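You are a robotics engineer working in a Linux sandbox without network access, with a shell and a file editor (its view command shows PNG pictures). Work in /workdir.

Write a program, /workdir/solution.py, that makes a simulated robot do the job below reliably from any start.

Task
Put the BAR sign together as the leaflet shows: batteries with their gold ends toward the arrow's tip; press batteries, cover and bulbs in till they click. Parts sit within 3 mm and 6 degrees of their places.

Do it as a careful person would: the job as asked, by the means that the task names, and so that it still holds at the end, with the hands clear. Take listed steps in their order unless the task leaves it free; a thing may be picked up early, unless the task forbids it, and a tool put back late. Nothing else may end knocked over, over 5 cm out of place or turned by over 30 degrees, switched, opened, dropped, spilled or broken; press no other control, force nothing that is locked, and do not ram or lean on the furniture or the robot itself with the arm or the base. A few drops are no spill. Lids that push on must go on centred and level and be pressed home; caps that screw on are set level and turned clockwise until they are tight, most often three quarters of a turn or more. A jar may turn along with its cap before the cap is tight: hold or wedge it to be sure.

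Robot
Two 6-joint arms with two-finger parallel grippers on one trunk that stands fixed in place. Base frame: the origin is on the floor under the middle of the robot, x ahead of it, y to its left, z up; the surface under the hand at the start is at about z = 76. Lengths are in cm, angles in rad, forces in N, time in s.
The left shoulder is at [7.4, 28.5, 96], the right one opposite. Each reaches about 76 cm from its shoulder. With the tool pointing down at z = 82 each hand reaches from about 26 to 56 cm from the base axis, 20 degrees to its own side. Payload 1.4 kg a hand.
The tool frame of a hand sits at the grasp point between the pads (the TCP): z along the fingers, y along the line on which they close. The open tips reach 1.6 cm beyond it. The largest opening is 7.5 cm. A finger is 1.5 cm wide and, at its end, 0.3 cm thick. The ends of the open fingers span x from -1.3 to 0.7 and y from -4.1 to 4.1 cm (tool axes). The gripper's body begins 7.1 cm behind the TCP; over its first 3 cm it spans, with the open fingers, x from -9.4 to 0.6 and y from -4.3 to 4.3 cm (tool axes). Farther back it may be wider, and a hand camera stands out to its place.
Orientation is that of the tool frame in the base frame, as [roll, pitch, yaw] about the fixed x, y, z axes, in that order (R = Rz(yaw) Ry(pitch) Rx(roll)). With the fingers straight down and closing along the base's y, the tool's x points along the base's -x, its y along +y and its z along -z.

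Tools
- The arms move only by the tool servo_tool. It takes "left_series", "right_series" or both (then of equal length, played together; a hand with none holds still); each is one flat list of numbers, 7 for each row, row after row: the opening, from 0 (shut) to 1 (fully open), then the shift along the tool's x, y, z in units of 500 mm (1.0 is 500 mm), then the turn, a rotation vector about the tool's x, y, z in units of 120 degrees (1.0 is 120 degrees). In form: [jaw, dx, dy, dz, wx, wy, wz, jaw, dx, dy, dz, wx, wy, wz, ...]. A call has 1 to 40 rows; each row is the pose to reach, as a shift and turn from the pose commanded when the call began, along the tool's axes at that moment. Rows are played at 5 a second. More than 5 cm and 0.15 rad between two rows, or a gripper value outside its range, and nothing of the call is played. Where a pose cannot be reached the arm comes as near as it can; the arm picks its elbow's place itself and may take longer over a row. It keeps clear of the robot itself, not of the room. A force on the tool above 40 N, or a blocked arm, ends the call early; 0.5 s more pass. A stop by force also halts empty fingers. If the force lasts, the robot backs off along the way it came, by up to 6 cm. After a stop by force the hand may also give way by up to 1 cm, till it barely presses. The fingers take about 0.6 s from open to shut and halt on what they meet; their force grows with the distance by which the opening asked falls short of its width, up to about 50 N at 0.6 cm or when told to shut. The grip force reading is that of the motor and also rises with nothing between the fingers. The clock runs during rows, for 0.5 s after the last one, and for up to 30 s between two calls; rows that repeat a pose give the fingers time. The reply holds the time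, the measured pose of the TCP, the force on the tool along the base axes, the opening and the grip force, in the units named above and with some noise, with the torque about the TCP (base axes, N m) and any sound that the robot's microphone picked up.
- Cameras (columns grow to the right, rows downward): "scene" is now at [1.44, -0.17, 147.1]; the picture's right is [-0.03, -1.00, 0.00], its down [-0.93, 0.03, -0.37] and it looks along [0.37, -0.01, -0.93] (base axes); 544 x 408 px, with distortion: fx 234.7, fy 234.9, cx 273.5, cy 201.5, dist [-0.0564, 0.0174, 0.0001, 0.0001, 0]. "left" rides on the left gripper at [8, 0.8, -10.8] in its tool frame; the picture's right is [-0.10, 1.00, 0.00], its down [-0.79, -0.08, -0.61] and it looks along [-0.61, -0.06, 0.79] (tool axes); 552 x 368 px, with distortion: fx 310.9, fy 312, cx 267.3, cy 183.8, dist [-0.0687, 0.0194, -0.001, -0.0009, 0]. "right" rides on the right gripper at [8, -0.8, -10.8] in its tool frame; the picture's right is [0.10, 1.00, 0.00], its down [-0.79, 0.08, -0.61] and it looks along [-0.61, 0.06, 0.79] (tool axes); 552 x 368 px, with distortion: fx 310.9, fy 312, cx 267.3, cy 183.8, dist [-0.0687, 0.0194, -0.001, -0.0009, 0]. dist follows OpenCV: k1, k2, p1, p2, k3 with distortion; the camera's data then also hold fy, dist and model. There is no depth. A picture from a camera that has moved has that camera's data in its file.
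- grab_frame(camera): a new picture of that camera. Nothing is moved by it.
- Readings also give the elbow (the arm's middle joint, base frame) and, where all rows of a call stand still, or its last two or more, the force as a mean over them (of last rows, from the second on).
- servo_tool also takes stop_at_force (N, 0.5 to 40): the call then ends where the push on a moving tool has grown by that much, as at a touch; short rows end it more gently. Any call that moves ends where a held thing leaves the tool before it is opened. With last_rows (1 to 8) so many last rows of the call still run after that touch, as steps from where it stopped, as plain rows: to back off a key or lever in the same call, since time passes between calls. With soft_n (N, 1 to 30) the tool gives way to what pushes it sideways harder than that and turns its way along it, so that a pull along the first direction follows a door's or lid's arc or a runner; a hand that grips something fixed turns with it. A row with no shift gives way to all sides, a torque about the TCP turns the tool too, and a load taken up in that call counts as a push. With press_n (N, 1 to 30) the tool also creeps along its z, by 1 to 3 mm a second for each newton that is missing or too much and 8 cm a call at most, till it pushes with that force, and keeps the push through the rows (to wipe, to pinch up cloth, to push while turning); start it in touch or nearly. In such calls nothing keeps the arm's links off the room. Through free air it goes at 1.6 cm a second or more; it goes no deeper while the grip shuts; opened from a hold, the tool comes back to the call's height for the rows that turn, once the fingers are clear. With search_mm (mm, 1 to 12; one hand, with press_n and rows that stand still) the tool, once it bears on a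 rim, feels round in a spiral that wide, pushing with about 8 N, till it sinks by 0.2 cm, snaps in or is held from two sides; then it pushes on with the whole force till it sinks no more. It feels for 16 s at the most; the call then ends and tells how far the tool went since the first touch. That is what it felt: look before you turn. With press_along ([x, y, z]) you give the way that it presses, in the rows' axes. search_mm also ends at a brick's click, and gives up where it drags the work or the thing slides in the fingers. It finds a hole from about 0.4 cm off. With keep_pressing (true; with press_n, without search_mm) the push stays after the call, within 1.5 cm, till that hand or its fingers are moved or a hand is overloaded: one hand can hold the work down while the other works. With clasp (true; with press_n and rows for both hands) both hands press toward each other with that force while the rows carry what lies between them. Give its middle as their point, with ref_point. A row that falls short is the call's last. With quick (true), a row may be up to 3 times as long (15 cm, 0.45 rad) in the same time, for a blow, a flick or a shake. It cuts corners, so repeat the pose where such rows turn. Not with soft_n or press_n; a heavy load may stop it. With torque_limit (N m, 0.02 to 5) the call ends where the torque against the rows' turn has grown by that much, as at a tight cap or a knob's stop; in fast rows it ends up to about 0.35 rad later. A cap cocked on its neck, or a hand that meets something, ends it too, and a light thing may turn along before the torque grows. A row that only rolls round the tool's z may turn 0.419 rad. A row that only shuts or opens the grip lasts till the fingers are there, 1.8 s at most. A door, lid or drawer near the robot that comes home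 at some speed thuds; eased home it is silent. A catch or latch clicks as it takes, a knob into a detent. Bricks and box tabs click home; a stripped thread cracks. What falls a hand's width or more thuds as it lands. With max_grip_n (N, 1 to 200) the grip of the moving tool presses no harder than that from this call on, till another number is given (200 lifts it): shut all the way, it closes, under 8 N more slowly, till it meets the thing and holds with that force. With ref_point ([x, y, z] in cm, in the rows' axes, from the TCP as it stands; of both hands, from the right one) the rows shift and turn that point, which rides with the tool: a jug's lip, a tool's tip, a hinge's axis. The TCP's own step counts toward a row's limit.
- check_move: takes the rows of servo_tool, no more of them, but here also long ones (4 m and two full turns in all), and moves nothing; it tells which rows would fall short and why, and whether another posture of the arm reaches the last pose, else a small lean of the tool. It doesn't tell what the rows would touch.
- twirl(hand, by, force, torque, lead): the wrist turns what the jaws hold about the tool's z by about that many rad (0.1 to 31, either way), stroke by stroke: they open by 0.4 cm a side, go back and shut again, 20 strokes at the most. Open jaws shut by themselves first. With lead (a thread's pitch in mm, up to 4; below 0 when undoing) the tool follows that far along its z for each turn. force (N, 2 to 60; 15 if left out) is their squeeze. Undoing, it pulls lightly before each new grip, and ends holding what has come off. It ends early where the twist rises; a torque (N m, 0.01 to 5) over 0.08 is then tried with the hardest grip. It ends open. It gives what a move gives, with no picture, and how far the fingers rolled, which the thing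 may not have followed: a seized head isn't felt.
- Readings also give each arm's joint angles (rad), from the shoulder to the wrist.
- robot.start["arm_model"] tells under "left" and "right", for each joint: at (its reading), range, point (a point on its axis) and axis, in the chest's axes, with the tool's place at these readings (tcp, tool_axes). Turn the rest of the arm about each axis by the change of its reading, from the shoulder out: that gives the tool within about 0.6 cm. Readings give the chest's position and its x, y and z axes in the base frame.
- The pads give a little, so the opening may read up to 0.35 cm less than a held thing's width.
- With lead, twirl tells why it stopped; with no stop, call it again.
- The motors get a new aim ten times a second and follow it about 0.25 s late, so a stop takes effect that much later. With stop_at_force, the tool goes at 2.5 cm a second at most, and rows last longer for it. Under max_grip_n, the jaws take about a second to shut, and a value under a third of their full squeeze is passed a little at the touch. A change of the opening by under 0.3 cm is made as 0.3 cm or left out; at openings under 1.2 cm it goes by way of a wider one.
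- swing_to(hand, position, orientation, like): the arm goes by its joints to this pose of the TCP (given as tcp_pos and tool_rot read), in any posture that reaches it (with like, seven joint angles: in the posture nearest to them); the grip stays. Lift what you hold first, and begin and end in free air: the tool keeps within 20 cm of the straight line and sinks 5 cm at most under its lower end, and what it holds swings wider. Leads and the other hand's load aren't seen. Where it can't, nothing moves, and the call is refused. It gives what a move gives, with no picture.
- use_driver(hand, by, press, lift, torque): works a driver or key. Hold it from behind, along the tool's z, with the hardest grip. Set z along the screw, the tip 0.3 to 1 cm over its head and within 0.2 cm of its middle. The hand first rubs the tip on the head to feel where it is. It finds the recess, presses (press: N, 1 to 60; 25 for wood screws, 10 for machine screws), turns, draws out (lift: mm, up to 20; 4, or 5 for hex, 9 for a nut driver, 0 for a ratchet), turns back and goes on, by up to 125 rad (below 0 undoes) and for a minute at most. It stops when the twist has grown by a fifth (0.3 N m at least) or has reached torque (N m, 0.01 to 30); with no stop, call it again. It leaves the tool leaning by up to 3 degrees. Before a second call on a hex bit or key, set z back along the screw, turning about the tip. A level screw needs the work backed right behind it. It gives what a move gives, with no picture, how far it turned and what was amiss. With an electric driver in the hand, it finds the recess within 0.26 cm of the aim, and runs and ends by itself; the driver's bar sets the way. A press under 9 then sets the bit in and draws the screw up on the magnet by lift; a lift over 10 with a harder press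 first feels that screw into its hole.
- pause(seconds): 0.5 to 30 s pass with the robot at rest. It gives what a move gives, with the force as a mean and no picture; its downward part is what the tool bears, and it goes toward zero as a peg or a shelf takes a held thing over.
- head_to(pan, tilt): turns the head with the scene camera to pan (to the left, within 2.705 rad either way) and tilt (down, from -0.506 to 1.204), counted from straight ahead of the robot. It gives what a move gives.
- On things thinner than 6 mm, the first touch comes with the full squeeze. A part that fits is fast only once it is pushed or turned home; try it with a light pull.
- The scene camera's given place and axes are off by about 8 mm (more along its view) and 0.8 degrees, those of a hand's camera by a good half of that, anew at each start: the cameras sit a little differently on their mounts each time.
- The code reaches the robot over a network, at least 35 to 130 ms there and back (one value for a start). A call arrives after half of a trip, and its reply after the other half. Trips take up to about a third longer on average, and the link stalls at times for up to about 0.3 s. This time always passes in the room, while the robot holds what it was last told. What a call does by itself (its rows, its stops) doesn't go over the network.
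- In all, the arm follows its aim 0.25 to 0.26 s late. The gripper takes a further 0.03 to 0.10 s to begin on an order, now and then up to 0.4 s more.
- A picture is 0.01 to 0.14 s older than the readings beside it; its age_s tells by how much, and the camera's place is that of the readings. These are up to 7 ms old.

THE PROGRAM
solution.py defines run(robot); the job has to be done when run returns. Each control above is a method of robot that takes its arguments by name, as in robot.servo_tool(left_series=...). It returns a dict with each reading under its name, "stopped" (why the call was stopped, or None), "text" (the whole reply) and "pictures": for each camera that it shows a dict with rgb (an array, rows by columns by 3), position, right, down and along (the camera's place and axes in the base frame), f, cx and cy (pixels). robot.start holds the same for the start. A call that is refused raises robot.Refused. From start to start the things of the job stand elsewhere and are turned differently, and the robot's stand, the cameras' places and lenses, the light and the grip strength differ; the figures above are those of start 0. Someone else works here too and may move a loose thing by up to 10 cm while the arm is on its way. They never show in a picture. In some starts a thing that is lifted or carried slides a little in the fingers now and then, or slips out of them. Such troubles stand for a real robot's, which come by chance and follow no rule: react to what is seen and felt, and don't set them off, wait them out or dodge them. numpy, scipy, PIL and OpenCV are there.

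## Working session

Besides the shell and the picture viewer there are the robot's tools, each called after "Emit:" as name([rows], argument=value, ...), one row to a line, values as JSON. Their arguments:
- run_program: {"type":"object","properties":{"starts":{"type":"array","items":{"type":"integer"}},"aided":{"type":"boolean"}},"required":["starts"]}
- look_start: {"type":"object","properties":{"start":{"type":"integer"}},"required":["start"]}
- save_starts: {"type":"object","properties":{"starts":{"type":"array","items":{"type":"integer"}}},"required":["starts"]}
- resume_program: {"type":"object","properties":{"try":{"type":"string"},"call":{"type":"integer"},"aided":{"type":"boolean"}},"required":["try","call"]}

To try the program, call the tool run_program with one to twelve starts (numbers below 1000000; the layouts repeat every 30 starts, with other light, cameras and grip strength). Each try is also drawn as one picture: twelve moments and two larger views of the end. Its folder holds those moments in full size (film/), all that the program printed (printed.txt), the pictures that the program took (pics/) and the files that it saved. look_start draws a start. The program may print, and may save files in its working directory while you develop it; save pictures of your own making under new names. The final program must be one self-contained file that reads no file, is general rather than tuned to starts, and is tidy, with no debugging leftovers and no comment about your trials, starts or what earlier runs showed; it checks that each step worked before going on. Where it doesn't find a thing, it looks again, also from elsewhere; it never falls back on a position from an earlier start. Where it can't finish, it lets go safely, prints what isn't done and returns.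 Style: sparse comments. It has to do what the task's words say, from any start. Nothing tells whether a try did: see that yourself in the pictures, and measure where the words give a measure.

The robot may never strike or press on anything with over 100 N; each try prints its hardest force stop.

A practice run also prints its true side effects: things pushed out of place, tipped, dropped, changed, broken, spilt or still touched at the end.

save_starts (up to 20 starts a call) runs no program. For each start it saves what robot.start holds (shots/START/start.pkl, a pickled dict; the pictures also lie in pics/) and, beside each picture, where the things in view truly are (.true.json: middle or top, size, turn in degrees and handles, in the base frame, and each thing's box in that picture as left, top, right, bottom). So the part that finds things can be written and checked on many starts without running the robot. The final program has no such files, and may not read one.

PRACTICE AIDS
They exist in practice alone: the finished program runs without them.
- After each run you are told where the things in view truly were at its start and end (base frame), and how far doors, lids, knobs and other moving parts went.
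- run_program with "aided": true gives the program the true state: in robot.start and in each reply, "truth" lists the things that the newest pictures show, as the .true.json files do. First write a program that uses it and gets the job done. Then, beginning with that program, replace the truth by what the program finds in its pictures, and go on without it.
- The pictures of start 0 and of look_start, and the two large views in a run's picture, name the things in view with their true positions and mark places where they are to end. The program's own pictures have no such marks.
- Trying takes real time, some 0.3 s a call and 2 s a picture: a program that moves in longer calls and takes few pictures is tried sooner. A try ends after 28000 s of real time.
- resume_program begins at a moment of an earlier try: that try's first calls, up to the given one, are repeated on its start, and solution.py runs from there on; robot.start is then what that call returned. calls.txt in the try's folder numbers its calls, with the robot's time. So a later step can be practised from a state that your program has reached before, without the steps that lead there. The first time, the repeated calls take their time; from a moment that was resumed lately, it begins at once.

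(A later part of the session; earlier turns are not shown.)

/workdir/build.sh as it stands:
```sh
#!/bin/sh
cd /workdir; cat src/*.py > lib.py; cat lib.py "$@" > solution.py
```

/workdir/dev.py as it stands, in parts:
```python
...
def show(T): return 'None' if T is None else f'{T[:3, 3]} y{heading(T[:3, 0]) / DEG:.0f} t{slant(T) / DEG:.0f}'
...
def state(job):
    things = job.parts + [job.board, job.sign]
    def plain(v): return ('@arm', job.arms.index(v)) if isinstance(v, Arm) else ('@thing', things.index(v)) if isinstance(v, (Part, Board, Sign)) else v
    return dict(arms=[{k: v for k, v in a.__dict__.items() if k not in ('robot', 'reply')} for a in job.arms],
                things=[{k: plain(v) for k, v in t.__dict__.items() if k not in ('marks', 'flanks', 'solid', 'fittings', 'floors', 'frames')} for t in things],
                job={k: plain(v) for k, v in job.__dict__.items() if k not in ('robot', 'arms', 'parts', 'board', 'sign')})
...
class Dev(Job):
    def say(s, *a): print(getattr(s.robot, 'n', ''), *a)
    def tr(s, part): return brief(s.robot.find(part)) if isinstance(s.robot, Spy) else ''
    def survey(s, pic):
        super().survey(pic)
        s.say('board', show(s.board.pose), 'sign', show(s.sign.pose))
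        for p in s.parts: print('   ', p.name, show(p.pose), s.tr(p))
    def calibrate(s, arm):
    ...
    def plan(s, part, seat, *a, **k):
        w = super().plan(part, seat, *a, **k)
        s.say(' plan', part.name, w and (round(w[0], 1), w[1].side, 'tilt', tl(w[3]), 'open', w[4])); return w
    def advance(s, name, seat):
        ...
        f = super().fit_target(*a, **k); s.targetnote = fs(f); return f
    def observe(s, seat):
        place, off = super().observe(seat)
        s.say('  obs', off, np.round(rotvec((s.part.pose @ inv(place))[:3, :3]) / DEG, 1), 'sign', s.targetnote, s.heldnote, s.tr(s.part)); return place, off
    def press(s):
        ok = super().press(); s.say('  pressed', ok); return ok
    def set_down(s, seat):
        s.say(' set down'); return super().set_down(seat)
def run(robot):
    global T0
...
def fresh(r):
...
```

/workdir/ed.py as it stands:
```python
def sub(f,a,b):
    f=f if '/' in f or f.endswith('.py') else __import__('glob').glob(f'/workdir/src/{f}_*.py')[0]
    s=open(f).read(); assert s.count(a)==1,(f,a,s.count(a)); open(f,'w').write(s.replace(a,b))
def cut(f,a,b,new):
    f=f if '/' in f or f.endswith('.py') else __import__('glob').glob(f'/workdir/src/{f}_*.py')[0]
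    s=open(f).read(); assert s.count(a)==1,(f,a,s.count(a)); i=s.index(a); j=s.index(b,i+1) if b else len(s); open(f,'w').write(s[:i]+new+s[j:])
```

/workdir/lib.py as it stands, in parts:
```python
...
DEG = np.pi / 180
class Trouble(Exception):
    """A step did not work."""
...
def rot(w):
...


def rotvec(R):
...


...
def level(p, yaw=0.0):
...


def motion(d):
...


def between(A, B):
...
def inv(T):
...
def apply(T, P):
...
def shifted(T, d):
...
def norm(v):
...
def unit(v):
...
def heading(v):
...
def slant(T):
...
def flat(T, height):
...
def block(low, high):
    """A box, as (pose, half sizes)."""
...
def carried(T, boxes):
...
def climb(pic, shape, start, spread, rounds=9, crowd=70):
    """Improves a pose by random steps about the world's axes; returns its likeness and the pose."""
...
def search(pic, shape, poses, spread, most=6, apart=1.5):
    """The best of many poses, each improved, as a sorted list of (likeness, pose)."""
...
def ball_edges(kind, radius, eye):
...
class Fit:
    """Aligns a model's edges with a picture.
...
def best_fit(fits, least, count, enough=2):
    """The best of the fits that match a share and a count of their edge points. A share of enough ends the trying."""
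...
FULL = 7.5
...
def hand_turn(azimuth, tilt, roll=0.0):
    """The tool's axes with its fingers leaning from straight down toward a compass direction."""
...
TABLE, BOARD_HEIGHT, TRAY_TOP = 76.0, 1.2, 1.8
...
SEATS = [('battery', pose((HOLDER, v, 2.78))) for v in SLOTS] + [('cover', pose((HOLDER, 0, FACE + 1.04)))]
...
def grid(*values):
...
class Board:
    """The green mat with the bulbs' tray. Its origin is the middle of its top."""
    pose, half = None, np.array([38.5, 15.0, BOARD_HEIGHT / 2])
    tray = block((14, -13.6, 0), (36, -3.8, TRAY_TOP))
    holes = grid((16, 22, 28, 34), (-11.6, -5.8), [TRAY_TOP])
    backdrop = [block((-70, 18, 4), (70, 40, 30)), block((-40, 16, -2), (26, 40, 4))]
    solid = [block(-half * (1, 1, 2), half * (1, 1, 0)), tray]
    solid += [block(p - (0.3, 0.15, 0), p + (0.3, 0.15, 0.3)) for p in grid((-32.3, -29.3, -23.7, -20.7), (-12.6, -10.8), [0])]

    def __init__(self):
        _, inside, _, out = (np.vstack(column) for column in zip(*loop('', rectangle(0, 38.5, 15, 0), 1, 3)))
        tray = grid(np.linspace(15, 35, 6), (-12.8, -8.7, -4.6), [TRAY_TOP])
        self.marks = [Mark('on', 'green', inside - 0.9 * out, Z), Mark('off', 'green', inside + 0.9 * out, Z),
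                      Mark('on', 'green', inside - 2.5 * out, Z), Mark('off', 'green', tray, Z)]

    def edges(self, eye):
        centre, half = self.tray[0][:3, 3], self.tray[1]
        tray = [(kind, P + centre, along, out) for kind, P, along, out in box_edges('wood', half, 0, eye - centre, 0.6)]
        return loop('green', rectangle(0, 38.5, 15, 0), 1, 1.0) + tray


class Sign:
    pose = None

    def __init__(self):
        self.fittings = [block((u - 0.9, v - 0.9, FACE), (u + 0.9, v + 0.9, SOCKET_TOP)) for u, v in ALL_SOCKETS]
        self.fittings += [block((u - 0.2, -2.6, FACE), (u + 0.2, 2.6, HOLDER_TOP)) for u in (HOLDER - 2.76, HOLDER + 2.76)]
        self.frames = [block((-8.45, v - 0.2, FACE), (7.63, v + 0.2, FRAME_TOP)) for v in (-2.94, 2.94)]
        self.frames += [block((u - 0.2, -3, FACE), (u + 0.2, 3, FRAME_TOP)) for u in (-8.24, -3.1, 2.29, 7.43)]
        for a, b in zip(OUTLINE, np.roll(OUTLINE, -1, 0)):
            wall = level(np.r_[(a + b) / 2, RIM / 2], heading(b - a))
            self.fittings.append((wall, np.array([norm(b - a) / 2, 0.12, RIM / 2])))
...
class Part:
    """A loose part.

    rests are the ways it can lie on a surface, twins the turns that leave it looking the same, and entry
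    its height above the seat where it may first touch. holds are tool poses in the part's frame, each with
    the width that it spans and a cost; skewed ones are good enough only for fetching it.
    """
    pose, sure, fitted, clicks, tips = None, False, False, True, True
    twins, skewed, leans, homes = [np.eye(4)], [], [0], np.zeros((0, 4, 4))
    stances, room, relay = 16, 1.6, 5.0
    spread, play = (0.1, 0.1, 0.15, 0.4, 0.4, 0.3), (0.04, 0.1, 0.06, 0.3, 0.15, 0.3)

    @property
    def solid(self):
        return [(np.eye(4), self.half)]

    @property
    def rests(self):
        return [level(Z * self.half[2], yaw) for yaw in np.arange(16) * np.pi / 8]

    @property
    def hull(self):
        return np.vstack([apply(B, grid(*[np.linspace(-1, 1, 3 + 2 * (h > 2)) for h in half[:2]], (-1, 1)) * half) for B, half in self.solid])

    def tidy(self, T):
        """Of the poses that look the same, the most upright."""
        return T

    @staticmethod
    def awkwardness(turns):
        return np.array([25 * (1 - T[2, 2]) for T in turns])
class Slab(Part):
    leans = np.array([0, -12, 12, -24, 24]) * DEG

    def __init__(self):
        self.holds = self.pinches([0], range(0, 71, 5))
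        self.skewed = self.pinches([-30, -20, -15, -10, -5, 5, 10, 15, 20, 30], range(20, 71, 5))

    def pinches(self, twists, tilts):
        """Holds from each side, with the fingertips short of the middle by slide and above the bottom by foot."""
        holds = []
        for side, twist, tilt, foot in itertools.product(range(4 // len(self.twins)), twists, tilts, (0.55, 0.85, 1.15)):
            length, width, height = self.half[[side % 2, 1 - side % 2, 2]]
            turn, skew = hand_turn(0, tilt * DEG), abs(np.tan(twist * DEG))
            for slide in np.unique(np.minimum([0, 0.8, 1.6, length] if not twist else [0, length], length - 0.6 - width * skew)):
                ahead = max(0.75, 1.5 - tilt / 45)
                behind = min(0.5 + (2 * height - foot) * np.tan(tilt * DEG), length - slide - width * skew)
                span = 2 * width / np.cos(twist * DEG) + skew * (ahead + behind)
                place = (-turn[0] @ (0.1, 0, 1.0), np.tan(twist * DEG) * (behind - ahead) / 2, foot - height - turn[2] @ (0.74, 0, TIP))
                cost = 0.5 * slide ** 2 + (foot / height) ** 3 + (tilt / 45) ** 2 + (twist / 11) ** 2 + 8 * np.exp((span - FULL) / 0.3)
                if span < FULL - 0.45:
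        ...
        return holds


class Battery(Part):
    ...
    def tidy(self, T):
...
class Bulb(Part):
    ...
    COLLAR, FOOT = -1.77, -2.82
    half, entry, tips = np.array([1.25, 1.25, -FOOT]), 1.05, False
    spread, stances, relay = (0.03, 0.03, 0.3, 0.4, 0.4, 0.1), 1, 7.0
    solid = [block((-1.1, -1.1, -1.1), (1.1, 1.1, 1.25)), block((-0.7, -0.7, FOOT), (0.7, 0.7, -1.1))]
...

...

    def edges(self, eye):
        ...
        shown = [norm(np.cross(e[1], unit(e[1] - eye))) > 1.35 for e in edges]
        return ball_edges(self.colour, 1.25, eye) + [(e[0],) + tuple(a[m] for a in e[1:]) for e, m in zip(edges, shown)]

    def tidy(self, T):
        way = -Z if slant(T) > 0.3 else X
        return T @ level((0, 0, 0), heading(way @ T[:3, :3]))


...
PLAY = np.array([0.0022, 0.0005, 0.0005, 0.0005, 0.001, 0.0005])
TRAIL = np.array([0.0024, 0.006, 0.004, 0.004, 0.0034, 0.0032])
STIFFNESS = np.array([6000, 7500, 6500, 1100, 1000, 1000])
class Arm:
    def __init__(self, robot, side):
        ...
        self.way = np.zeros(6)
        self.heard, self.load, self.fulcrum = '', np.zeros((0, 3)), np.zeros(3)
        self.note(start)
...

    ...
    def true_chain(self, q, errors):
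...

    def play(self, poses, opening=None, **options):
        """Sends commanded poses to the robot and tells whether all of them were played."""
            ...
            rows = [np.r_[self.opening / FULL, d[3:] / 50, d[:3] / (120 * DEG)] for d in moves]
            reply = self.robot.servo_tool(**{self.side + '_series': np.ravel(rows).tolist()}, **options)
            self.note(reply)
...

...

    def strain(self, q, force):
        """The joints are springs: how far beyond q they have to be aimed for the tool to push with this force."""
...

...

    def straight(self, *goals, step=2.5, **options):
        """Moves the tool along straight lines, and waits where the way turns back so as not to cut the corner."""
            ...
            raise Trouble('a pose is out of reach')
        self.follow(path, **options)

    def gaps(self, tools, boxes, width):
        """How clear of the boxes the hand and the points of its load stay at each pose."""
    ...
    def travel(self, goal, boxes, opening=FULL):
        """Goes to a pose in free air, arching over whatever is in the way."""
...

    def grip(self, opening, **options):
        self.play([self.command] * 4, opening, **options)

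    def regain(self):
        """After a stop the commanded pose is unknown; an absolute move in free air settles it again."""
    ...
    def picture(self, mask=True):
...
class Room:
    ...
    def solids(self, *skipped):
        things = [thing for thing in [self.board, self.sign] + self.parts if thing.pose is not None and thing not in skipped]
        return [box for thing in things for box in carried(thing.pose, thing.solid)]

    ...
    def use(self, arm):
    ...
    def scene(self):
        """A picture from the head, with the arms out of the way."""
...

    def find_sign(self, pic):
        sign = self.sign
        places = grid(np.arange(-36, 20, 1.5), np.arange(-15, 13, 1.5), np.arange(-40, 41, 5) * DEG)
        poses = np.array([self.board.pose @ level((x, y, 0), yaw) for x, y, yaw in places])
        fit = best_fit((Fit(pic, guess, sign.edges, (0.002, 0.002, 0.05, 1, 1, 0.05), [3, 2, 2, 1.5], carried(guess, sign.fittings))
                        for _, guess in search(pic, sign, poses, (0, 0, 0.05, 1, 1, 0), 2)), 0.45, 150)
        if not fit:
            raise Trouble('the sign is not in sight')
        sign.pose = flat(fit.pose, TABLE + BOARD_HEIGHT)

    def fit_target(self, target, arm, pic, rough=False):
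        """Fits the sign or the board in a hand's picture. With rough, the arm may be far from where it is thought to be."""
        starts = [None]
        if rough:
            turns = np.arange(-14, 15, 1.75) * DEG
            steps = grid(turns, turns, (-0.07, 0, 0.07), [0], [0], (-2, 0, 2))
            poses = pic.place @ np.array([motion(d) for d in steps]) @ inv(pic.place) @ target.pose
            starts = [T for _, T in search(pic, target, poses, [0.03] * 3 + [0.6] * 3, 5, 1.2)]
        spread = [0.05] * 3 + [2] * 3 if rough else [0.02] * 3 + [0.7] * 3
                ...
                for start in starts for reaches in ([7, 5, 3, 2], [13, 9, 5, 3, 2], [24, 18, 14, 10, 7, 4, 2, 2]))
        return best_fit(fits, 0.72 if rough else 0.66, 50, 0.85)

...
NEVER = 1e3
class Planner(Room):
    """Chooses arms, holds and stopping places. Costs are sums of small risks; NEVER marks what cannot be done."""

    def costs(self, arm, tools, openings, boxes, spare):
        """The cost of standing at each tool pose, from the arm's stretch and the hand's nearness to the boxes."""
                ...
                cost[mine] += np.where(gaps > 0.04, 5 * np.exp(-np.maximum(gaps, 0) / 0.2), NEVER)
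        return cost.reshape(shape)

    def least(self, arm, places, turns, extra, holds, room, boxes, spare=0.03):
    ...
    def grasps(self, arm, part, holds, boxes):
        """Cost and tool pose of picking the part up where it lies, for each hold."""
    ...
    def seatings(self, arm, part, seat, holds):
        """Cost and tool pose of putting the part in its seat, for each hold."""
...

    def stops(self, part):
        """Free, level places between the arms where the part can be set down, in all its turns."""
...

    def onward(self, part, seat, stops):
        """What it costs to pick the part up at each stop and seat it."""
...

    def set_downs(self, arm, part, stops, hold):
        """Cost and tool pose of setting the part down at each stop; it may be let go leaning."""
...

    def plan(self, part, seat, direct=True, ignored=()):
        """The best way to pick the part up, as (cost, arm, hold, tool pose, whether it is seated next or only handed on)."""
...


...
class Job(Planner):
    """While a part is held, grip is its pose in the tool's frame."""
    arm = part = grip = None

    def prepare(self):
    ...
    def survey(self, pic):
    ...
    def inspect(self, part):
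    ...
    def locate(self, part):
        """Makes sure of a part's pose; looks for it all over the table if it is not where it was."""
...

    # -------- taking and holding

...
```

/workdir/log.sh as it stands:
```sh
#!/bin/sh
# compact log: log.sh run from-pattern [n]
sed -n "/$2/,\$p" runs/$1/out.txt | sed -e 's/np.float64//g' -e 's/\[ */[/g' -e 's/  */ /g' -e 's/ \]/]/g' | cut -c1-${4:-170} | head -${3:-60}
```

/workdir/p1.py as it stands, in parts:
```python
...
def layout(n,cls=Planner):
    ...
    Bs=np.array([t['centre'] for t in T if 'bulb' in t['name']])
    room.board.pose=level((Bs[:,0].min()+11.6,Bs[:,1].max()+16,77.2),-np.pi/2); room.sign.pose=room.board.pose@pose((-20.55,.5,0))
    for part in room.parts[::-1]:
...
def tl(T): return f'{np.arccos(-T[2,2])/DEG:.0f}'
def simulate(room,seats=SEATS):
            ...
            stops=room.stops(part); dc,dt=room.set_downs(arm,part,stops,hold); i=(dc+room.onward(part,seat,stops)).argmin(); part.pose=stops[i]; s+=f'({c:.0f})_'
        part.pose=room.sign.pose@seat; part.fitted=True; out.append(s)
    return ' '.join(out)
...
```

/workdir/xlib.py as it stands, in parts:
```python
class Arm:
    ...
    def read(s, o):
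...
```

```bash
cd /workdir && ./log.sh 019_start0 '^163 spot' 8 130; python3 - <<'E'
from ed import *
# ---- arm
cut('e',"    def strain(self","    def straight(",'''    def push(self, force, origin=None):
        """The joints are springs: aims them so far beyond origin, or where they stand, that the tool pushes with this force."""
        T, points, axes = self.true_chain(self.q[None], self.errors)
        aim = (self.q if origin is None else origin) + np.cross(axes[0], T[0, :3, 3] - points[0]) @ force / STIFFNESS
        rows = self.rows([self.aim, aim], 0.4)
        if self.play(rows + rows[-1:] * 2):
            self.aim = aim

    def follow(self, path, opening=None):
        """Moves through joint angles, leading each joint by as much as friction makes it trail."""
        play = PLAY + np.eye(6)[0] * self.errors[12]
        last, way, aims = self.q - play * self.way, self.way, [self.aim]
        for q in path:
            way = np.where(np.abs(q - last) > 4e-4, np.sign(q - last), way)
            aims.append(q + (play + TRAIL) * way)
            last = q
        rows = self.rows(aims)
        self.way = way
        if not self.play(rows + rows[-1:], opening):
            raise Trouble(f'the {self.side} arm was stopped')
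        self.aim = aims[-1]

''')
sub('e',"def straight(self, *goals, step=2.5, **options):","def straight(self, *goals, step=2.5, opening=None):")
sub('e',"self.follow(path, **options)","self.follow(path, opening)")
sub('e',"""self.heard, self.load, self.fulcrum = '', np.zeros((0, 3)), np.zeros(3)""","""self.heard, self.load = '', np.zeros((0, 3))""")
sub('e',"def play(self, poses, opening=None, **options):","def play(self, poses, opening=None):")
sub('e',"np.ravel(rows).tolist()}, **options)","np.ravel(rows).tolist()})")
sub('e',"""    def grip(self, opening, **options):
        self.play([self.command] * 4, opening, **options)""","""    def grip(self, opening):
        self.regain()
        self.play([self.command] * 4, opening)""")
# ---- kit
sub('d',"""    spread, play = (0.1, 0.1, 0.15, 0.4, 0.4, 0.3), (0.04, 0.1, 0.06, 0.3, 0.15, 0.3)""","""    spread, play = (0.1, 0.1, 0.15, 0.4, 0.4, 0.3), np.array([0.04, 0.1, 0.06, 0.22, 0.15, 0.22])""")
sub('d',"ball_edges(self.colour, 1.25, eye)","ball_edges(self.colour, 1.238, eye)")
sub('d',"""class Sign:
    pose = None
""","""class Sign:
    pose, sure = None, False
""")
sub('d',"""    solid = [block(-half * (1, 1, 2), half * (1, 1, 0)), tray]
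""","""    sign_room = block((-38.5, -14, 0), (9, 15, 6))
    solid = [block(-half * (1, 1, 2), half * (1, 1, 0)), tray]
""")
# ---- room
sub('f',"""        return [box for thing in things for box in carried(thing.pose, thing.solid)]""",
"""        astray = self.sign in things and not self.sign.sure
        return [box for thing in things for box in carried(thing.pose, thing.solid)] + (carried(self.board.pose, [self.board.sign_room]) if astray else [])""")
cut('f',"    def find_sign(self","    def fit_target(",'''    def find_sign(self, pic):
        sign = self.sign
        places = grid(np.arange(-36, 20, 1.5), np.arange(-15, 13, 1.5), np.arange(-40, 41, 5) * DEG)
        poses = np.array([self.board.pose @ level((x, y, 0), yaw) for x, y, yaw in places])
        screens = sign.fittings + [box for part in self.parts if part.fitted for box in carried(part.seat, part.solid)]
        fit = best_fit((Fit(pic, guess, sign.edges, (0.002, 0.002, 0.05, 1, 1, 0.05), [3, 2, 2, 1.5], carried(guess, screens))
                        for _, guess in search(pic, sign, poses, (0, 0, 0.05, 1, 1, 0), 2)), 0.45, 90)
        if not fit:
            raise Trouble('the sign is not in sight')
        self.move_sign(fit.pose)

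    def move_sign(self, seen):
        self.sign.pose, self.sign.sure = flat(seen, TABLE + BOARD_HEIGHT), True
        for part in self.parts:
            if part.fitted:
                part.pose = self.sign.pose @ part.seat

''')
sub('f',"0.72 if rough else 0.66, 50, 0.85)","0.72 if rough else 0.66, 50 if rough else 28, 0.85)")
sub('d',"""    pose, sure, fitted, clicks, tips = None, False, False, True, True""","""    pose, seat, sure, clicks, tips = None, None, False, True, True""")
sub('d',"""    @property
    def solid(self):
        return [(np.eye(4), self.half)]
""","""    @property
    def fitted(self):
        return self.seat is not None

    @property
    def solid(self):
        return [(np.eye(4), self.half)]
""")
sub('/workdir/p1.py',"part.fitted=True","part.seat=seat")
sub('/workdir/p1.py',"room.sign.pose=room.board.pose@pose((-20.55,.5,0))","room.move_sign(room.board.pose@pose((-20.55,.5,0)))")
# ---- planner
sub('g',"""; NEVER marks what cannot be done.\"\"\"
""","""; NEVER marks what cannot be done.\"\"\"
    shunned = ()
""")
sub('g',"""        return cost.reshape(shape)
""","""        for failed in self.shunned:
            cost += 5 * np.exp(-np.square((tools - failed)[:, :3] * (4, 4, 4, 0.7)).sum((1, 2)))
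        return cost.reshape(shape)
""")
cut('g',"    def stops(self","    def onward(",'''    def stops(self, part, aside=False):
        """Free, level places where the part can be set down, in all its turns: between the arms, or aside."""
        columns = np.arange(18, 43, 4) if aside else np.arange(-16, 13, 4)
        places = apply(self.board.pose, grid(columns, (-31, -26, -21, -10, -5), [0]))
        ground, ring = self.ground(part), grid(*[np.linspace(-1, 1, 9) * (norm(part.half[:2]) + 1.2)] * 2, [0])
        under = ground(places[:, None] + ring)
        places[:, 2] = under.max(1) + part.half[2]
        places = places[(np.ptp(under, axis=1) < 0.05) & (under.max(1) < TABLE + BOARD_HEIGHT + 0.1) & (places[:, 0] > 32)]
        return np.array([level(p, yaw) for p in places for yaw in np.arange(part.stances) * np.pi / 8]).reshape(-1, 4, 4)

''')
cut('g',"    def plan(self",None,'''    def pickups(self, part, *ignored):
        """Ways to pick the part up, as (cost, arm, hold, tool pose), cheapest first."""
        holds, boxes, ways = part.holds + part.skewed, self.boxes(part, *ignored), []
        for arm in self.arms:
            ways += [(cost + hold[2], arm, hold, tool) for hold, cost, tool in zip(holds, *self.grasps(arm, part, holds, boxes)) if cost < NEVER]
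        return sorted(ways, key=lambda way: way[0])

    def plan(self, part, seat):
        """The best way to pick the part up, followed by whether it is then seated or only handed on."""
        pickups, stops, ways, sides = self.pickups(part), self.stops(part), [], {}
        for arm in self.arms:
            mine = [way for way in pickups if way[1] is arm][:600]
            if mine:
                seating = self.seatings(arm, part, seat, [way[2] for way in mine])[0]
                ways += [(way[0] + cost, *way[1:], True) for way, cost in zip(mine, seating)]
        if pickups and len(stops) and min(way[0] for way in ways) > part.relay:
            onward = self.onward(part, seat, stops)
            for way in pickups:
                sides.setdefault((way[1], *np.round(way[2][0][:3, 1] / 1.5)), []).append(way)
            ways += [(cost + part.relay + (self.set_downs(arm, part, stops, hold)[0] + onward).min(), arm, hold, tool, False)
                     for side in sides.values() for cost, arm, hold, tool in side[:2]]
        best = min(ways, key=lambda way: way[0], default=None)
        return best if best and best[0] < NEVER else None

    def blockers(self, part):
        """The fewest loose parts that keep the hand from a good grip on this one."""
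        others = [other for other in self.loose if other is not part and other.pose is not None]
        choices = []
        for cost, arm, hold, tool in self.pickups(part, *others)[:150]:
            opening = min(hold[1] + part.room, FULL)
            near = [other for other in others if arm.gaps(tool[None], carried(other.pose, other.solid), opening)[0] < 0.8]
            choices.append((cost + 3 * len(near), near))
        return min(choices, key=lambda choice: choice[0], default=(0, []))[1]

    @staticmethod
    def stretch(arm, part, T):
        """How far out the wrist has to go to pinch a slab at this pose."""
        return min(norm((apply(T, s * (17 + part.half[k]) * np.eye(3)[k]) - arm.base)[:2]) + part.half[1 - k] for k in (0, 1) for s in (-1, 1))

    def nudge(self, arm, part):
        """A sideways push that turns a slab toward the arm: the shut hand's pose before it, and its shift."""
        centre, toward, options = part.pose[:3, 3], heading(part.pose[:3, 3] - arm.base), []
        for side, end, veer in itertools.product(range(4), (-1, 0, 1), (-0.45, 0, 0.45)):
            face = part.pose @ level((0, 0, 0), side * np.pi / 2)
            spot = apply(face, (-part.half[side % 2], end * (part.half[1 - side % 2] - 1.0), -0.15 * part.half[2]))
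            inward = unit(face[:3, 0] * (1, 1, 0))
            push, lever = 1.8 * rot(Z * veer) @ inward, np.cross(Z, spot - centre) / 2.7
            slide = np.linalg.solve(np.eye(3) + np.outer(lever, lever), push)
            after = pose(centre + slide, rot(Z * (lever @ slide) / 2.7) @ part.pose[:3, :3])
            gain = self.stretch(arm, part, part.pose) - self.stretch(arm, part, after)
            if gain > 0.3:
                for way, tilt, roll in grid(toward + np.arange(-2, 3) * 0.26, (0.35, 0.55, 0.75, 0.9), (-np.pi / 2, 0, np.pi / 2)):
                    turn = hand_turn(way, tilt, roll)
                    options.append((pose(spot - inward - turn @ (0.2, 0, 1.3), turn), push + 0.55 * inward, tilt ** 2 - 3 * gain))
        if not options:
            return None
        starts, shifts, cost = (np.array(column) for column in zip(*options))
        ends = np.array([shifted(T, shift) for T, shift in zip(starts, shifts)])
        cost += self.costs(arm, starts, 0, self.boxes(), 0.05) + self.costs(arm, ends, 0, self.boxes(part), 0.05)
        return (starts[cost.argmin()], shifts[cost.argmin()]) if cost.min() < NEVER / 2 else None


''')
E
./build.sh; cat > t18.py <<'E'
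from p1 import *
for n in (1,5,7,14,18,8,19):
    room=layout(n); a=room.arms[1]
    for k,p in enumerate(room.parts[2:6]):
        if room.pickups(p) and n not in(8,19) or k and n in (8,19): continue
        t=time.time(); b=room.blockers(p); print(n,p.name,[(o.name,apply(inv(room.board.pose),o.pose[:3,3])[:2]) for o in b],round(time.time()-t,1))
        t=time.time(); N=room.nudge(a,p)
        if N: print('   nudge',N[0][:3,3]-p.pose[:3,3],'tilt',tl(N[0]),'y',N[0][:3,1],'shift',N[1],'part x',p.pose[:3,0],round(time.time()-t,1))
        else: print('   no nudge')
E
python3 t18.py
```

```text
1 cover [('tile R', array([32.3,  3.1]))] 0.1
   nudge [ 0.4 -4.6  0. ] tilt 52 y [ 0.6 -0.   0.8] shift [-0.6  2.2  0. ] part x [0.1 1.  0. ] 0.1
5 tile B [('yellow bulb', array([22. , -5.8]))] 0.4
   nudge [ 0.5 -3.8  0.8] tilt 43 y [ 0.7 -0.   0.7] shift [-0.9  2.1  0. ] part x [-1.  -0.1  0. ] 0.2
7 cover [('yellow bulb', array([34. , -5.8]))] 0.2
   nudge [-1.  -4.6  0.7] tilt 52 y [0.6 0.  0.8] shift [-0.8  2.2  0. ] part x [ 0. -1.  0.] 0.2
14 cover [('yellow bulb', array([34. , -5.8]))] 0.2
   nudge [-1.  -4.6  0.7] tilt 52 y [0.6 0.  0.8] shift [-0.8  2.2  0. ] part x [ 0. -1.  0.] 0.1
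18 cover [] 0.0
   nudge [-5.4  0.2  1.8] tilt 43 y [-0.7  0.  -0.7] shift [1.4 1.8 0. ] part x [ 0.5 -0.9 -0.1] 0.2
8 cover [] 0.1
   no nudge
19 cover [('tile R', array([34.5,  1.2]))] 0.2
   nudge [0.6 4.7 0.7] tilt 52 y [-0.6  0.  -0.8] shift [ 0.2 -2.3  0. ] part x [-0.1  1.   0. ] 0.1
```

```bash
cd /workdir && cp src/h_job.py /tmp/h_job_v1.py && python3 - <<'E'
from ed import *
cut('h',"    # -------- taking and holding",None,'''    def review(self):
        """Looks over the table for things that are no longer where they were."""
        pic = self.scene()
        for part in self.loose:
            part.sure = False
            if part.pose is not None and climb(pic, part, part.pose, (0, 0, 0.05, 0.5, 0.5, 0))[0] < 0.55:
                part.pose = None
        self.find_sign(pic)
        self.survey(pic)

    # -------- taking and holding

    def approach(self, part, arm, tool, opening):
        """Hovers over a tool pose and moves it along with the part, as that is seen from there."""
        self.use(arm)
        for _ in range(4):
            arm.travel(shifted(tool, 3.5 * Z), self.boxes(), opening)
            before = part.pose
            if not self.spot(part, arm.picture(), 1.5):
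                raise Trouble(f'the {part.name} is not where it was')
            now = min((part.pose @ twin for twin in part.twins), key=lambda T: norm(between(before, T)))
            aimed, tool = tool, (now @ inv(before) if part.skewed else pose(now[:3, 3] - before[:3, 3])) @ tool
            if norm(between(aimed, tool) * (6, 6, 6, 1, 1, 1)) < 1:
                break
        return tool

    def descend(self, arm, tool):
        self.shunned += (tool,)
        arm.straight(shifted(tool, 2.8 * Z), shifted(tool, 0.5 * Z), tool)
        if arm.tool[2, 3] > tool[2, 3] + 0.15:
            arm.straight(shifted(tool, min(arm.tool[2, 3] - tool[2, 3], 0.4) * -Z))
        if arm.tool[2, 3] > tool[2, 3] + 0.45:
            raise Trouble('a finger met something')

    def take(self, part, arm, hold, tool):
        self.approach(part, arm, tool, min(hold[1] + part.room, FULL))
        (cost,), (tool,) = self.grasps(arm, part, [hold], self.boxes(part))
        if cost >= NEVER:
            raise Trouble(f'the {part.name} needs another grip')
        self.descend(arm, tool)
        seen = inv(arm.tool) @ part.pose
        arm.grip(0)
        if not 0.7 * hold[1] < arm.width < hold[1] + 0.8:
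            raise Trouble(f'the {part.name} was missed')
        self.arm, self.part, self.width, part.sure = arm, part, arm.width, False
        self.grip = self.anchor = part.pinched(seen)
        arm.load = apply(self.grip, part.hull)
        arm.straight(shifted(arm.tool, 3.5 * Z))
        self.fit_held(arm.picture(), pose(self.grip[:3, 3], seen[:3, :3]))
        self.anchor, self.shunned = self.grip, self.shunned[:-1]

    def holding(self):
        return self.part is not None and self.arm.width > 0.6 * self.width

    def fit_held(self, pic, *others):
        """Measures how the part sits in the fingers. The anchor, its last trusted grip, stands in for what the picture can't tell."""
        arm, part, tool = self.arm, self.part, self.arm.tool
        if not self.holding():
            raise Trouble(f'the {part.name} slipped out')
        screens = self.screens(part) + carried(self.sign.pose, self.sign.frames)

        def fits(grips, play):
            for grip, reaches in itertools.product(grips, ([4, 3, 2, 2], [10, 7, 4, 3, 2, 2])):
                fit = Fit(pic, tool @ grip, part.edges, play, reaches, screens, tool @ pose(grip[:3, 3]))
                fit.slip = norm(between(tool @ self.anchor, fit.pose) * (2, 2, 2, 1, 1, 1))
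                fit.score -= 8 * fit.slip
                yield fit

        fit = best_fit(fits([self.anchor, *others], part.play * (1 if others else 0.5)), 0.66, 14, 0.8)
        if not fit or fit.slip > 0.4:
            steps = grid([0], np.arange(-3, 4) * 0.15, [0], np.arange(-3, 4) * 0.4, [0], np.arange(-3, 4) * 0.4)
            middle = pose(self.grip[:3, 3])
            poses = tool @ middle @ np.array([motion(d) for d in steps]) @ inv(middle) @ self.grip
            grips = [inv(tool) @ T for _, T in search(pic, part, poses, [0.06] * 3 + [0.2] * 3, 4, 0.5)]
            fit = best_fit(fits([self.anchor, *others, *grips], part.play * 1.3), 0.55, 14)
            if not fit:
                raise Trouble(f'the {part.name} is not seen in the hand')
            self.anchor = inv(tool) @ fit.pose if fit.slip > 0.4 else self.anchor
        self.grip, self.width, part.pose = inv(tool) @ fit.pose, arm.width, fit.pose
        arm.load = apply(self.grip, part.hull)
        return fit

    def carry(self, place):
        self.part.pose = None
        self.arm.travel(place @ inv(self.grip), self.boxes())

    def glide(self, place, *heights):
        self.arm.straight(*(shifted(place, height * Z) @ inv(self.grip) for height in heights))

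    def drop_grip(self):
        self.part.pose, self.arm.load = self.arm.tool @ self.grip, np.zeros((0, 3))
        self.arm = self.part = self.grip = None

    def release(self):
        arm = self.arm
        arm.push(-Z)
        arm.grip(self.width + self.part.room / 2)
        self.drop_grip()
        arm.straight(shifted(arm.tool, 4 * Z))
        arm.grip(FULL)
        return arm.picture()

    def set_down(self, seat=None):
        """Puts the held part where it can best be taken to its seat from, or else aside."""
        arm, part = self.arm, self.part
        stops = self.stops(part, aside=seat is None)
        cost, tools = self.set_downs(arm, part, stops, (inv(self.grip), self.width))
        if not len(stops) or cost.min() >= NEVER:
            raise Trouble(f'there is no place for the {part.name}')
        place = tools[(cost if seat is None else cost + self.onward(part, seat, stops)).argmin()] @ self.grip
        self.carry(shifted(place, 2 * Z))
        self.fit_held(arm.picture())
        self.glide(place, 1.2, 0.3, -0.35)
        self.spot(part, self.release(), 2.0)

    # -------- making room

    def turn(self, part):
        """Nudges a slab that lies too far out to be gripped as it is turned."""
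        arm = min(self.arms, key=lambda arm: norm(arm.base - part.pose[:3, 3]))
        tool, shift = self.nudge(arm, part) if part.skewed else (None, None)
        if tool is None:
            return False
        tool = self.approach(part, arm, tool, 0)
        self.descend(arm, tool)
        part.sure = False
        arm.straight(shifted(tool, shift), step=0.25)
        arm.straight(shifted(tool, 0.6 * shift), shifted(tool, 0.6 * shift + 4 * Z))
        self.shunned = self.shunned[:-1]
        return True

    def free(self, part, *freeing):
        """Makes a part easier to grip by setting aside what is in the way, or by turning it."""
        blockers = [other for other in self.blockers(part) if other not in freeing]
        if not blockers and self.turn(part):
            return
        near = [other for other in self.loose if other.pose is not None and other not in (part, *freeing)]
        for other in blockers or sorted(near, key=lambda other: norm(other.pose[:3, 3] - part.pose[:3, 3]))[:1]:
            self.locate(other)
            ways = self.pickups(other)
            if not ways:
                return self.free(other, part, *freeing)
            self.take(other, *ways[0][1:])
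            return self.set_down()
        raise Trouble(f'the {part.name} cannot be gripped')

    # -------- seating

    def observe(self, seat, tracking=True):
        """Looks at the held part and the sign in one picture; returns the part's offset from the seat."""
        pic = self.arm.picture()
        self.fit_held(pic)
        fit = self.fit_target(self.sign, self.arm, pic)
        if not fit and not tracking:
            fit = self.fit_target(self.sign, self.arm, pic, rough=True)
            self.sign.sure = bool(fit)
            if not fit:
                raise Trouble('the sign is not where it was')
        if fit:
            self.move_sign(fit.pose)
            self.place = fit.pose @ seat
        return self.part.pose[:3, 3] - self.place[:3, 3]

    def press(self, seat):
        """Presses the held part harder and harder until it clicks."""
        arm = self.arm
        for force in range(9, 40, 6):
            if 'snap' in arm.heard or arm.astray or arm.force[2] > 32:
                break
            arm.push(-force * Z)
        if not arm.astray:
            arm.push(-1.5 * Z)
        return 'snap' in arm.heard or self.observe(seat)[2] < 0.1

    def insert(self, seat):
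        """Lowers the held part into its seat. The camera judges distance least well, so further tries vary that."""
        arm, part = self.arm, self.part
        self.carry(shifted(self.sign.pose @ seat, (part.entry + 3) * Z))
        self.observe(seat, tracking=False)
        arm.heard = ''
        for attempt, vary in enumerate(part.blur * np.array([0, 0, -1, 1, 0, -1.7, 1.7, 0])):
            aside = pose(vary * unit((part.pose - arm.tool @ arm.mount)[:3, 3] * (1, 1, 0)))
            self.glide(aside @ self.place, part.entry + 1.4, part.entry + 0.6)
            self.observe(seat)
            self.glide(aside @ self.place, part.entry + 0.35, part.entry + 0.05, part.entry - 0.3)
            arm.push(-4 * Z, arm.aim)
            inside = self.observe(seat)[2] < part.entry - 0.28 + 0.03 * attempt
            if 'snap' in arm.heard or inside and (not part.clicks or self.press(seat)):
                return self.release()
            arm.straight(shifted(arm.tool, Z * (part.entry + 1.4 + (self.place - part.pose)[2, 3])))
        self.shunned += (self.place @ inv(self.grip),)
        raise Trouble(f'the {part.name} does not go in')

    def seated(self, part, seat, arm, pic):
        """Whether the picture shows the part in its seat; None if it can't tell."""
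        sign = self.fit_target(self.sign, arm, pic)
        place = (sign.pose if sign else self.sign.pose) @ seat
        screens = self.screens(part) + carried(self.sign.pose, self.sign.frames)
        fit = best_fit((Fit(pic, place, part.edges, part.spread, reaches, screens) for reaches in ([4, 3, 2, 2], [12, 8, 5, 3, 2])), 0.6, 20, 0.85)
        if not fit:
            return None
        off = between(place, fit.pose)
        return norm(off[3:]) < 0.3 and norm(off[:3]) < 5 * DEG

    def advance(self, name, seat):
        """Brings a part one step nearer to its seat; tells whether it is there."""
        place = (self.sign.pose @ seat)[:3, 3]
        choices = sorted((part for part in self.loose if part.name == name), key=lambda part: NEVER if part.pose is None else norm(part.pose[:3, 3] - place))
        for part in choices[:2]:
            self.locate(part)
            for other in self.loose:
                if not (other.sure or other.pose is None or len(other.homes)) and norm(other.pose[:2, 3] - part.pose[:2, 3]) < 18:
                    self.inspect(other)
            way = self.plan(part, seat)
            if way:
                break
        else:
            self.free(choices[0])
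            return False
        _, arm, hold, tool, direct = way
        self.take(part, arm, hold, tool)
        (cost,), (tool,) = self.seatings(arm, part, seat, [(inv(self.grip), self.width)])
        if cost > (NEVER / 2 if direct else part.relay):
            self.set_down(seat)
            return False
        seat = inv(self.sign.pose) @ tool @ self.grip
        pic = self.insert(seat)
        part.pose = self.sign.pose @ seat
        if part.clicks or self.seated(part, seat, arm, pic):
            part.seat, self.shunned = seat, ()
        return part.fitted

    def recover(self, name, seat):
        """Gets the hands up and empty after a step that failed."""
        for arm in self.arms:
            arm.regain()
            if arm is self.arm and not self.holding():
                self.drop_grip()
            if arm is not self.arm and arm.opening == 0:
                arm.grip(arm.width + 1 if arm.width > 0.5 else 0)
            if arm.gaps(arm.tool[None], self.boxes(self.part), arm.width)[0] < 2:
                arm.straight(shifted(arm.tool, 3 * Z))
        if self.part:
            self.set_down(seat if self.part.name == name else None)
        self.review()

    def install(self, name, seat):
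        upset = False
        for _ in range(18):
            try:
                if upset:
                    self.recover(name, seat)
                upset = False
                if self.advance(name, seat):
                    return
            except Trouble as trouble:
                print(f'Trying again: {trouble}.')
                upset = True
        raise Trouble(f'the {name} is not in its place')


''')
sub('h',"    arm = part = grip = None\n","    arm = part = grip = anchor = width = place = None\n")
sub('g',"""        if not options:
            return None
""","""        if not options:
            return None, None
""")
sub('g',"if cost.min() < NEVER / 2 else None\n","if cost.min() < NEVER / 2 else (None, None)\n")
sub('d',"""    stances, room, relay = 16, 1.6, 5.0""","""    stances, room, relay, blur = 16, 1.6, 5.0, 0.06""")
sub('d',"""    spread, stances, relay = (0.03, 0.03, 0.3, 0.4, 0.4, 0.1), 1, 7.0""","""    spread, stances, relay, blur = (0.03, 0.03, 0.3, 0.4, 0.4, 0.1), 1, 7.0, 0.22""")
sub('d',"""    @staticmethod
    def awkwardness(turns):""","""    def pinched(self, grip):
        \"\"\"What closing fingers make of the part's pose in the tool's frame: they centre it and square it up.\"\"\"
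        square = min((s * grip[:3, k] for k in self.faces for s in (-1, 1)), key=lambda axis: -axis[1], default=Y)
        return pose(grip[:3, 3] * (1, 0, 1), rot(np.cross(square, Y)) @ grip[:3, :3])

    @staticmethod
    def awkwardness(turns):""")
sub('d',"""    twins, skewed, leans, homes = [np.eye(4)], [], [0], np.zeros((0, 4, 4))""","""    twins, skewed, faces, leans, homes = [np.eye(4)], [], [], [0], np.zeros((0, 4, 4))""")
sub('d',"""    leans = np.array([0, -12, 12, -24, 24]) * DEG
""","""    faces, leans = [0, 1], np.array([0, -12, 12, -24, 24]) * DEG
""")
sub('d',"""    def tidy(self, T):
        return T @ pose(R=rot(X * np.arctan2(-T[2, 1], T[2, 2])))
""","""    def tidy(self, T):
        return T @ pose(R=rot(X * np.arctan2(-T[2, 1], T[2, 2])))

    def pinched(self, grip):
        return pose(grip[:3, 3] * (1, 0, 1), rot(np.cross(grip[:3, 0], grip[:3, 0] * (1, 0, 1))) @ grip[:3, :3])
""")
# dev
s=open('dev.py').read()
s=s.replace("""    def observe(s, seat):
        place, off = super().observe(seat)
        s.say('  obs', off, np.round(rotvec((s.part.pose @ inv(place))[:3, :3]) / DEG, 1), 'sign', s.targetnote, s.heldnote, s.tr(s.part)); return place, off
    def press(s):
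        ok = super().press(); s.say('  pressed', ok); return ok
    def set_down(s, seat):
        s.say(' set down'); return super().set_down(seat)
""","""    def observe(s, seat, **k):
        off = super().observe(seat, **k)
        s.say('  obs', off, np.round(rotvec((s.part.pose @ inv(s.place))[:3, :3]) / DEG, 1), 'sign', s.targetnote, s.heldnote, s.tr(s.part)); return off
    def press(s, seat):
        ok = super().press(seat); s.say('  pressed', ok); return ok
    def set_down(s, seat=None):
        s.say(' set down', 'aside' * (seat is None)); return super().set_down(seat)
    def turn(s, part):
        s.say(' TURN', part.name); return super().turn(part)
    def free(s, part, *a):
        s.say(' FREE', part.name); return super().free(part, *a)
    def seated(s, part, *a):
        ok = super().seated(part, *a); s.say('  seated', ok, s.tr(part)); return ok
    def review(s):
        s.say(' REVIEW'); return super().review()
    def descend(s, arm, tool):
        try: return super().descend(arm, tool)
        finally: s.say('  landed', (arm.tool - tool)[:3, 3])
""")
s=s.replace("""w and (round(w[0], 1), w[1].side, 'tilt', tl(w[3]), 'open', w[4])""","""w and f'{w[0]:.1f} {w[1].side} tilt {tl(w[3])} span {w[2][1]:.1f} direct {w[4]}'""")
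s=s.replace("('marks', 'flanks',","('marks', 'holds', 'skewed', 'flanks',")
s=s.replace("""        for p in s.parts: print('   ', p.name, show(p.pose), s.tr(p))""","""        for p in s.loose: print('   ', p.name, show(p.pose), s.tr(p))""")
open('dev.py','w').write(s)
E
cat > x.py <<'E'
def main(r):
    job = fresh(r)
    job.prepare()
    for name, seat in SEATS: job.install(name, seat)
    job.use(None)
E
./build.sh dev.py x.py; python3 -c "
import lib"; python3 p1.py 14 0 9; grep -n "shunned\|blur" src/*.py | wc -l
```

```text
0 baty:L14>6(5) baty:L10>10(5) covr:R40w5(10)_L15>15(3) tilB:R15(8)_L15>15(3) tilA:R15(10)_L20>20(4) tilR:R30(11)_L20>20(5) whib:R0(9)_L30>30(2) whib:R35>35(5) whib:R0(7)_L10>10(0) yelb:R45>45(12) yelb:L40>40(8) yelb:R30>30(4) yelb:R25>25(3) yelb:R0(7)_L10>10(0) 11
9 baty:L0>15(10) baty:L0>9(7) covr:R50w-5(15)_L25>25(4) tilB:R30(10)_L30>30(4) tilA:R35w-5(20)_L30>30(6) tilR:R30w5(15)_L35>35(8) whib:R15(14)_L40>40(7) whib:R40>40(7) whib:R0(9)_L25>25(1) yelb:R50>50(16) yelb:R0(12)_L35>35(5) yelb:R35>35(5) yelb:R30>30(3) yelb:R15(8)_L20>20(1) 16
11
```

```bash
cd /workdir && python3 - <<'E'
from ed import *
sub('d',"""        way = -Z if slant(T) > 0.3 else X
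        return T @ level((0, 0, 0), heading(way @ T[:3, :3]))""","""        return pose(T[:3, 3]) if slant(T) < 0.15 else T @ level((0, 0, 0), heading(-Z @ T[:3, :3]))""")
sub('e',"""        T, points, axes = self.true_chain(self.q[None], self.errors)
        aim =""","""        self.regain()
        T, points, axes = self.true_chain(self.q[None], self.errors)
        aim =""")
sub('h',"""        if not arm.astray:
            arm.push(-1.5 * Z)
""","")
E
cat > x.py <<'E'
def main(r):
    job = fresh(r)
    job.prepare()
    for name, seat in SEATS[2:6]: job.install(name, seat)
    job.use(None)
E
./build.sh dev.py x.py
```

```text
(no output)
```

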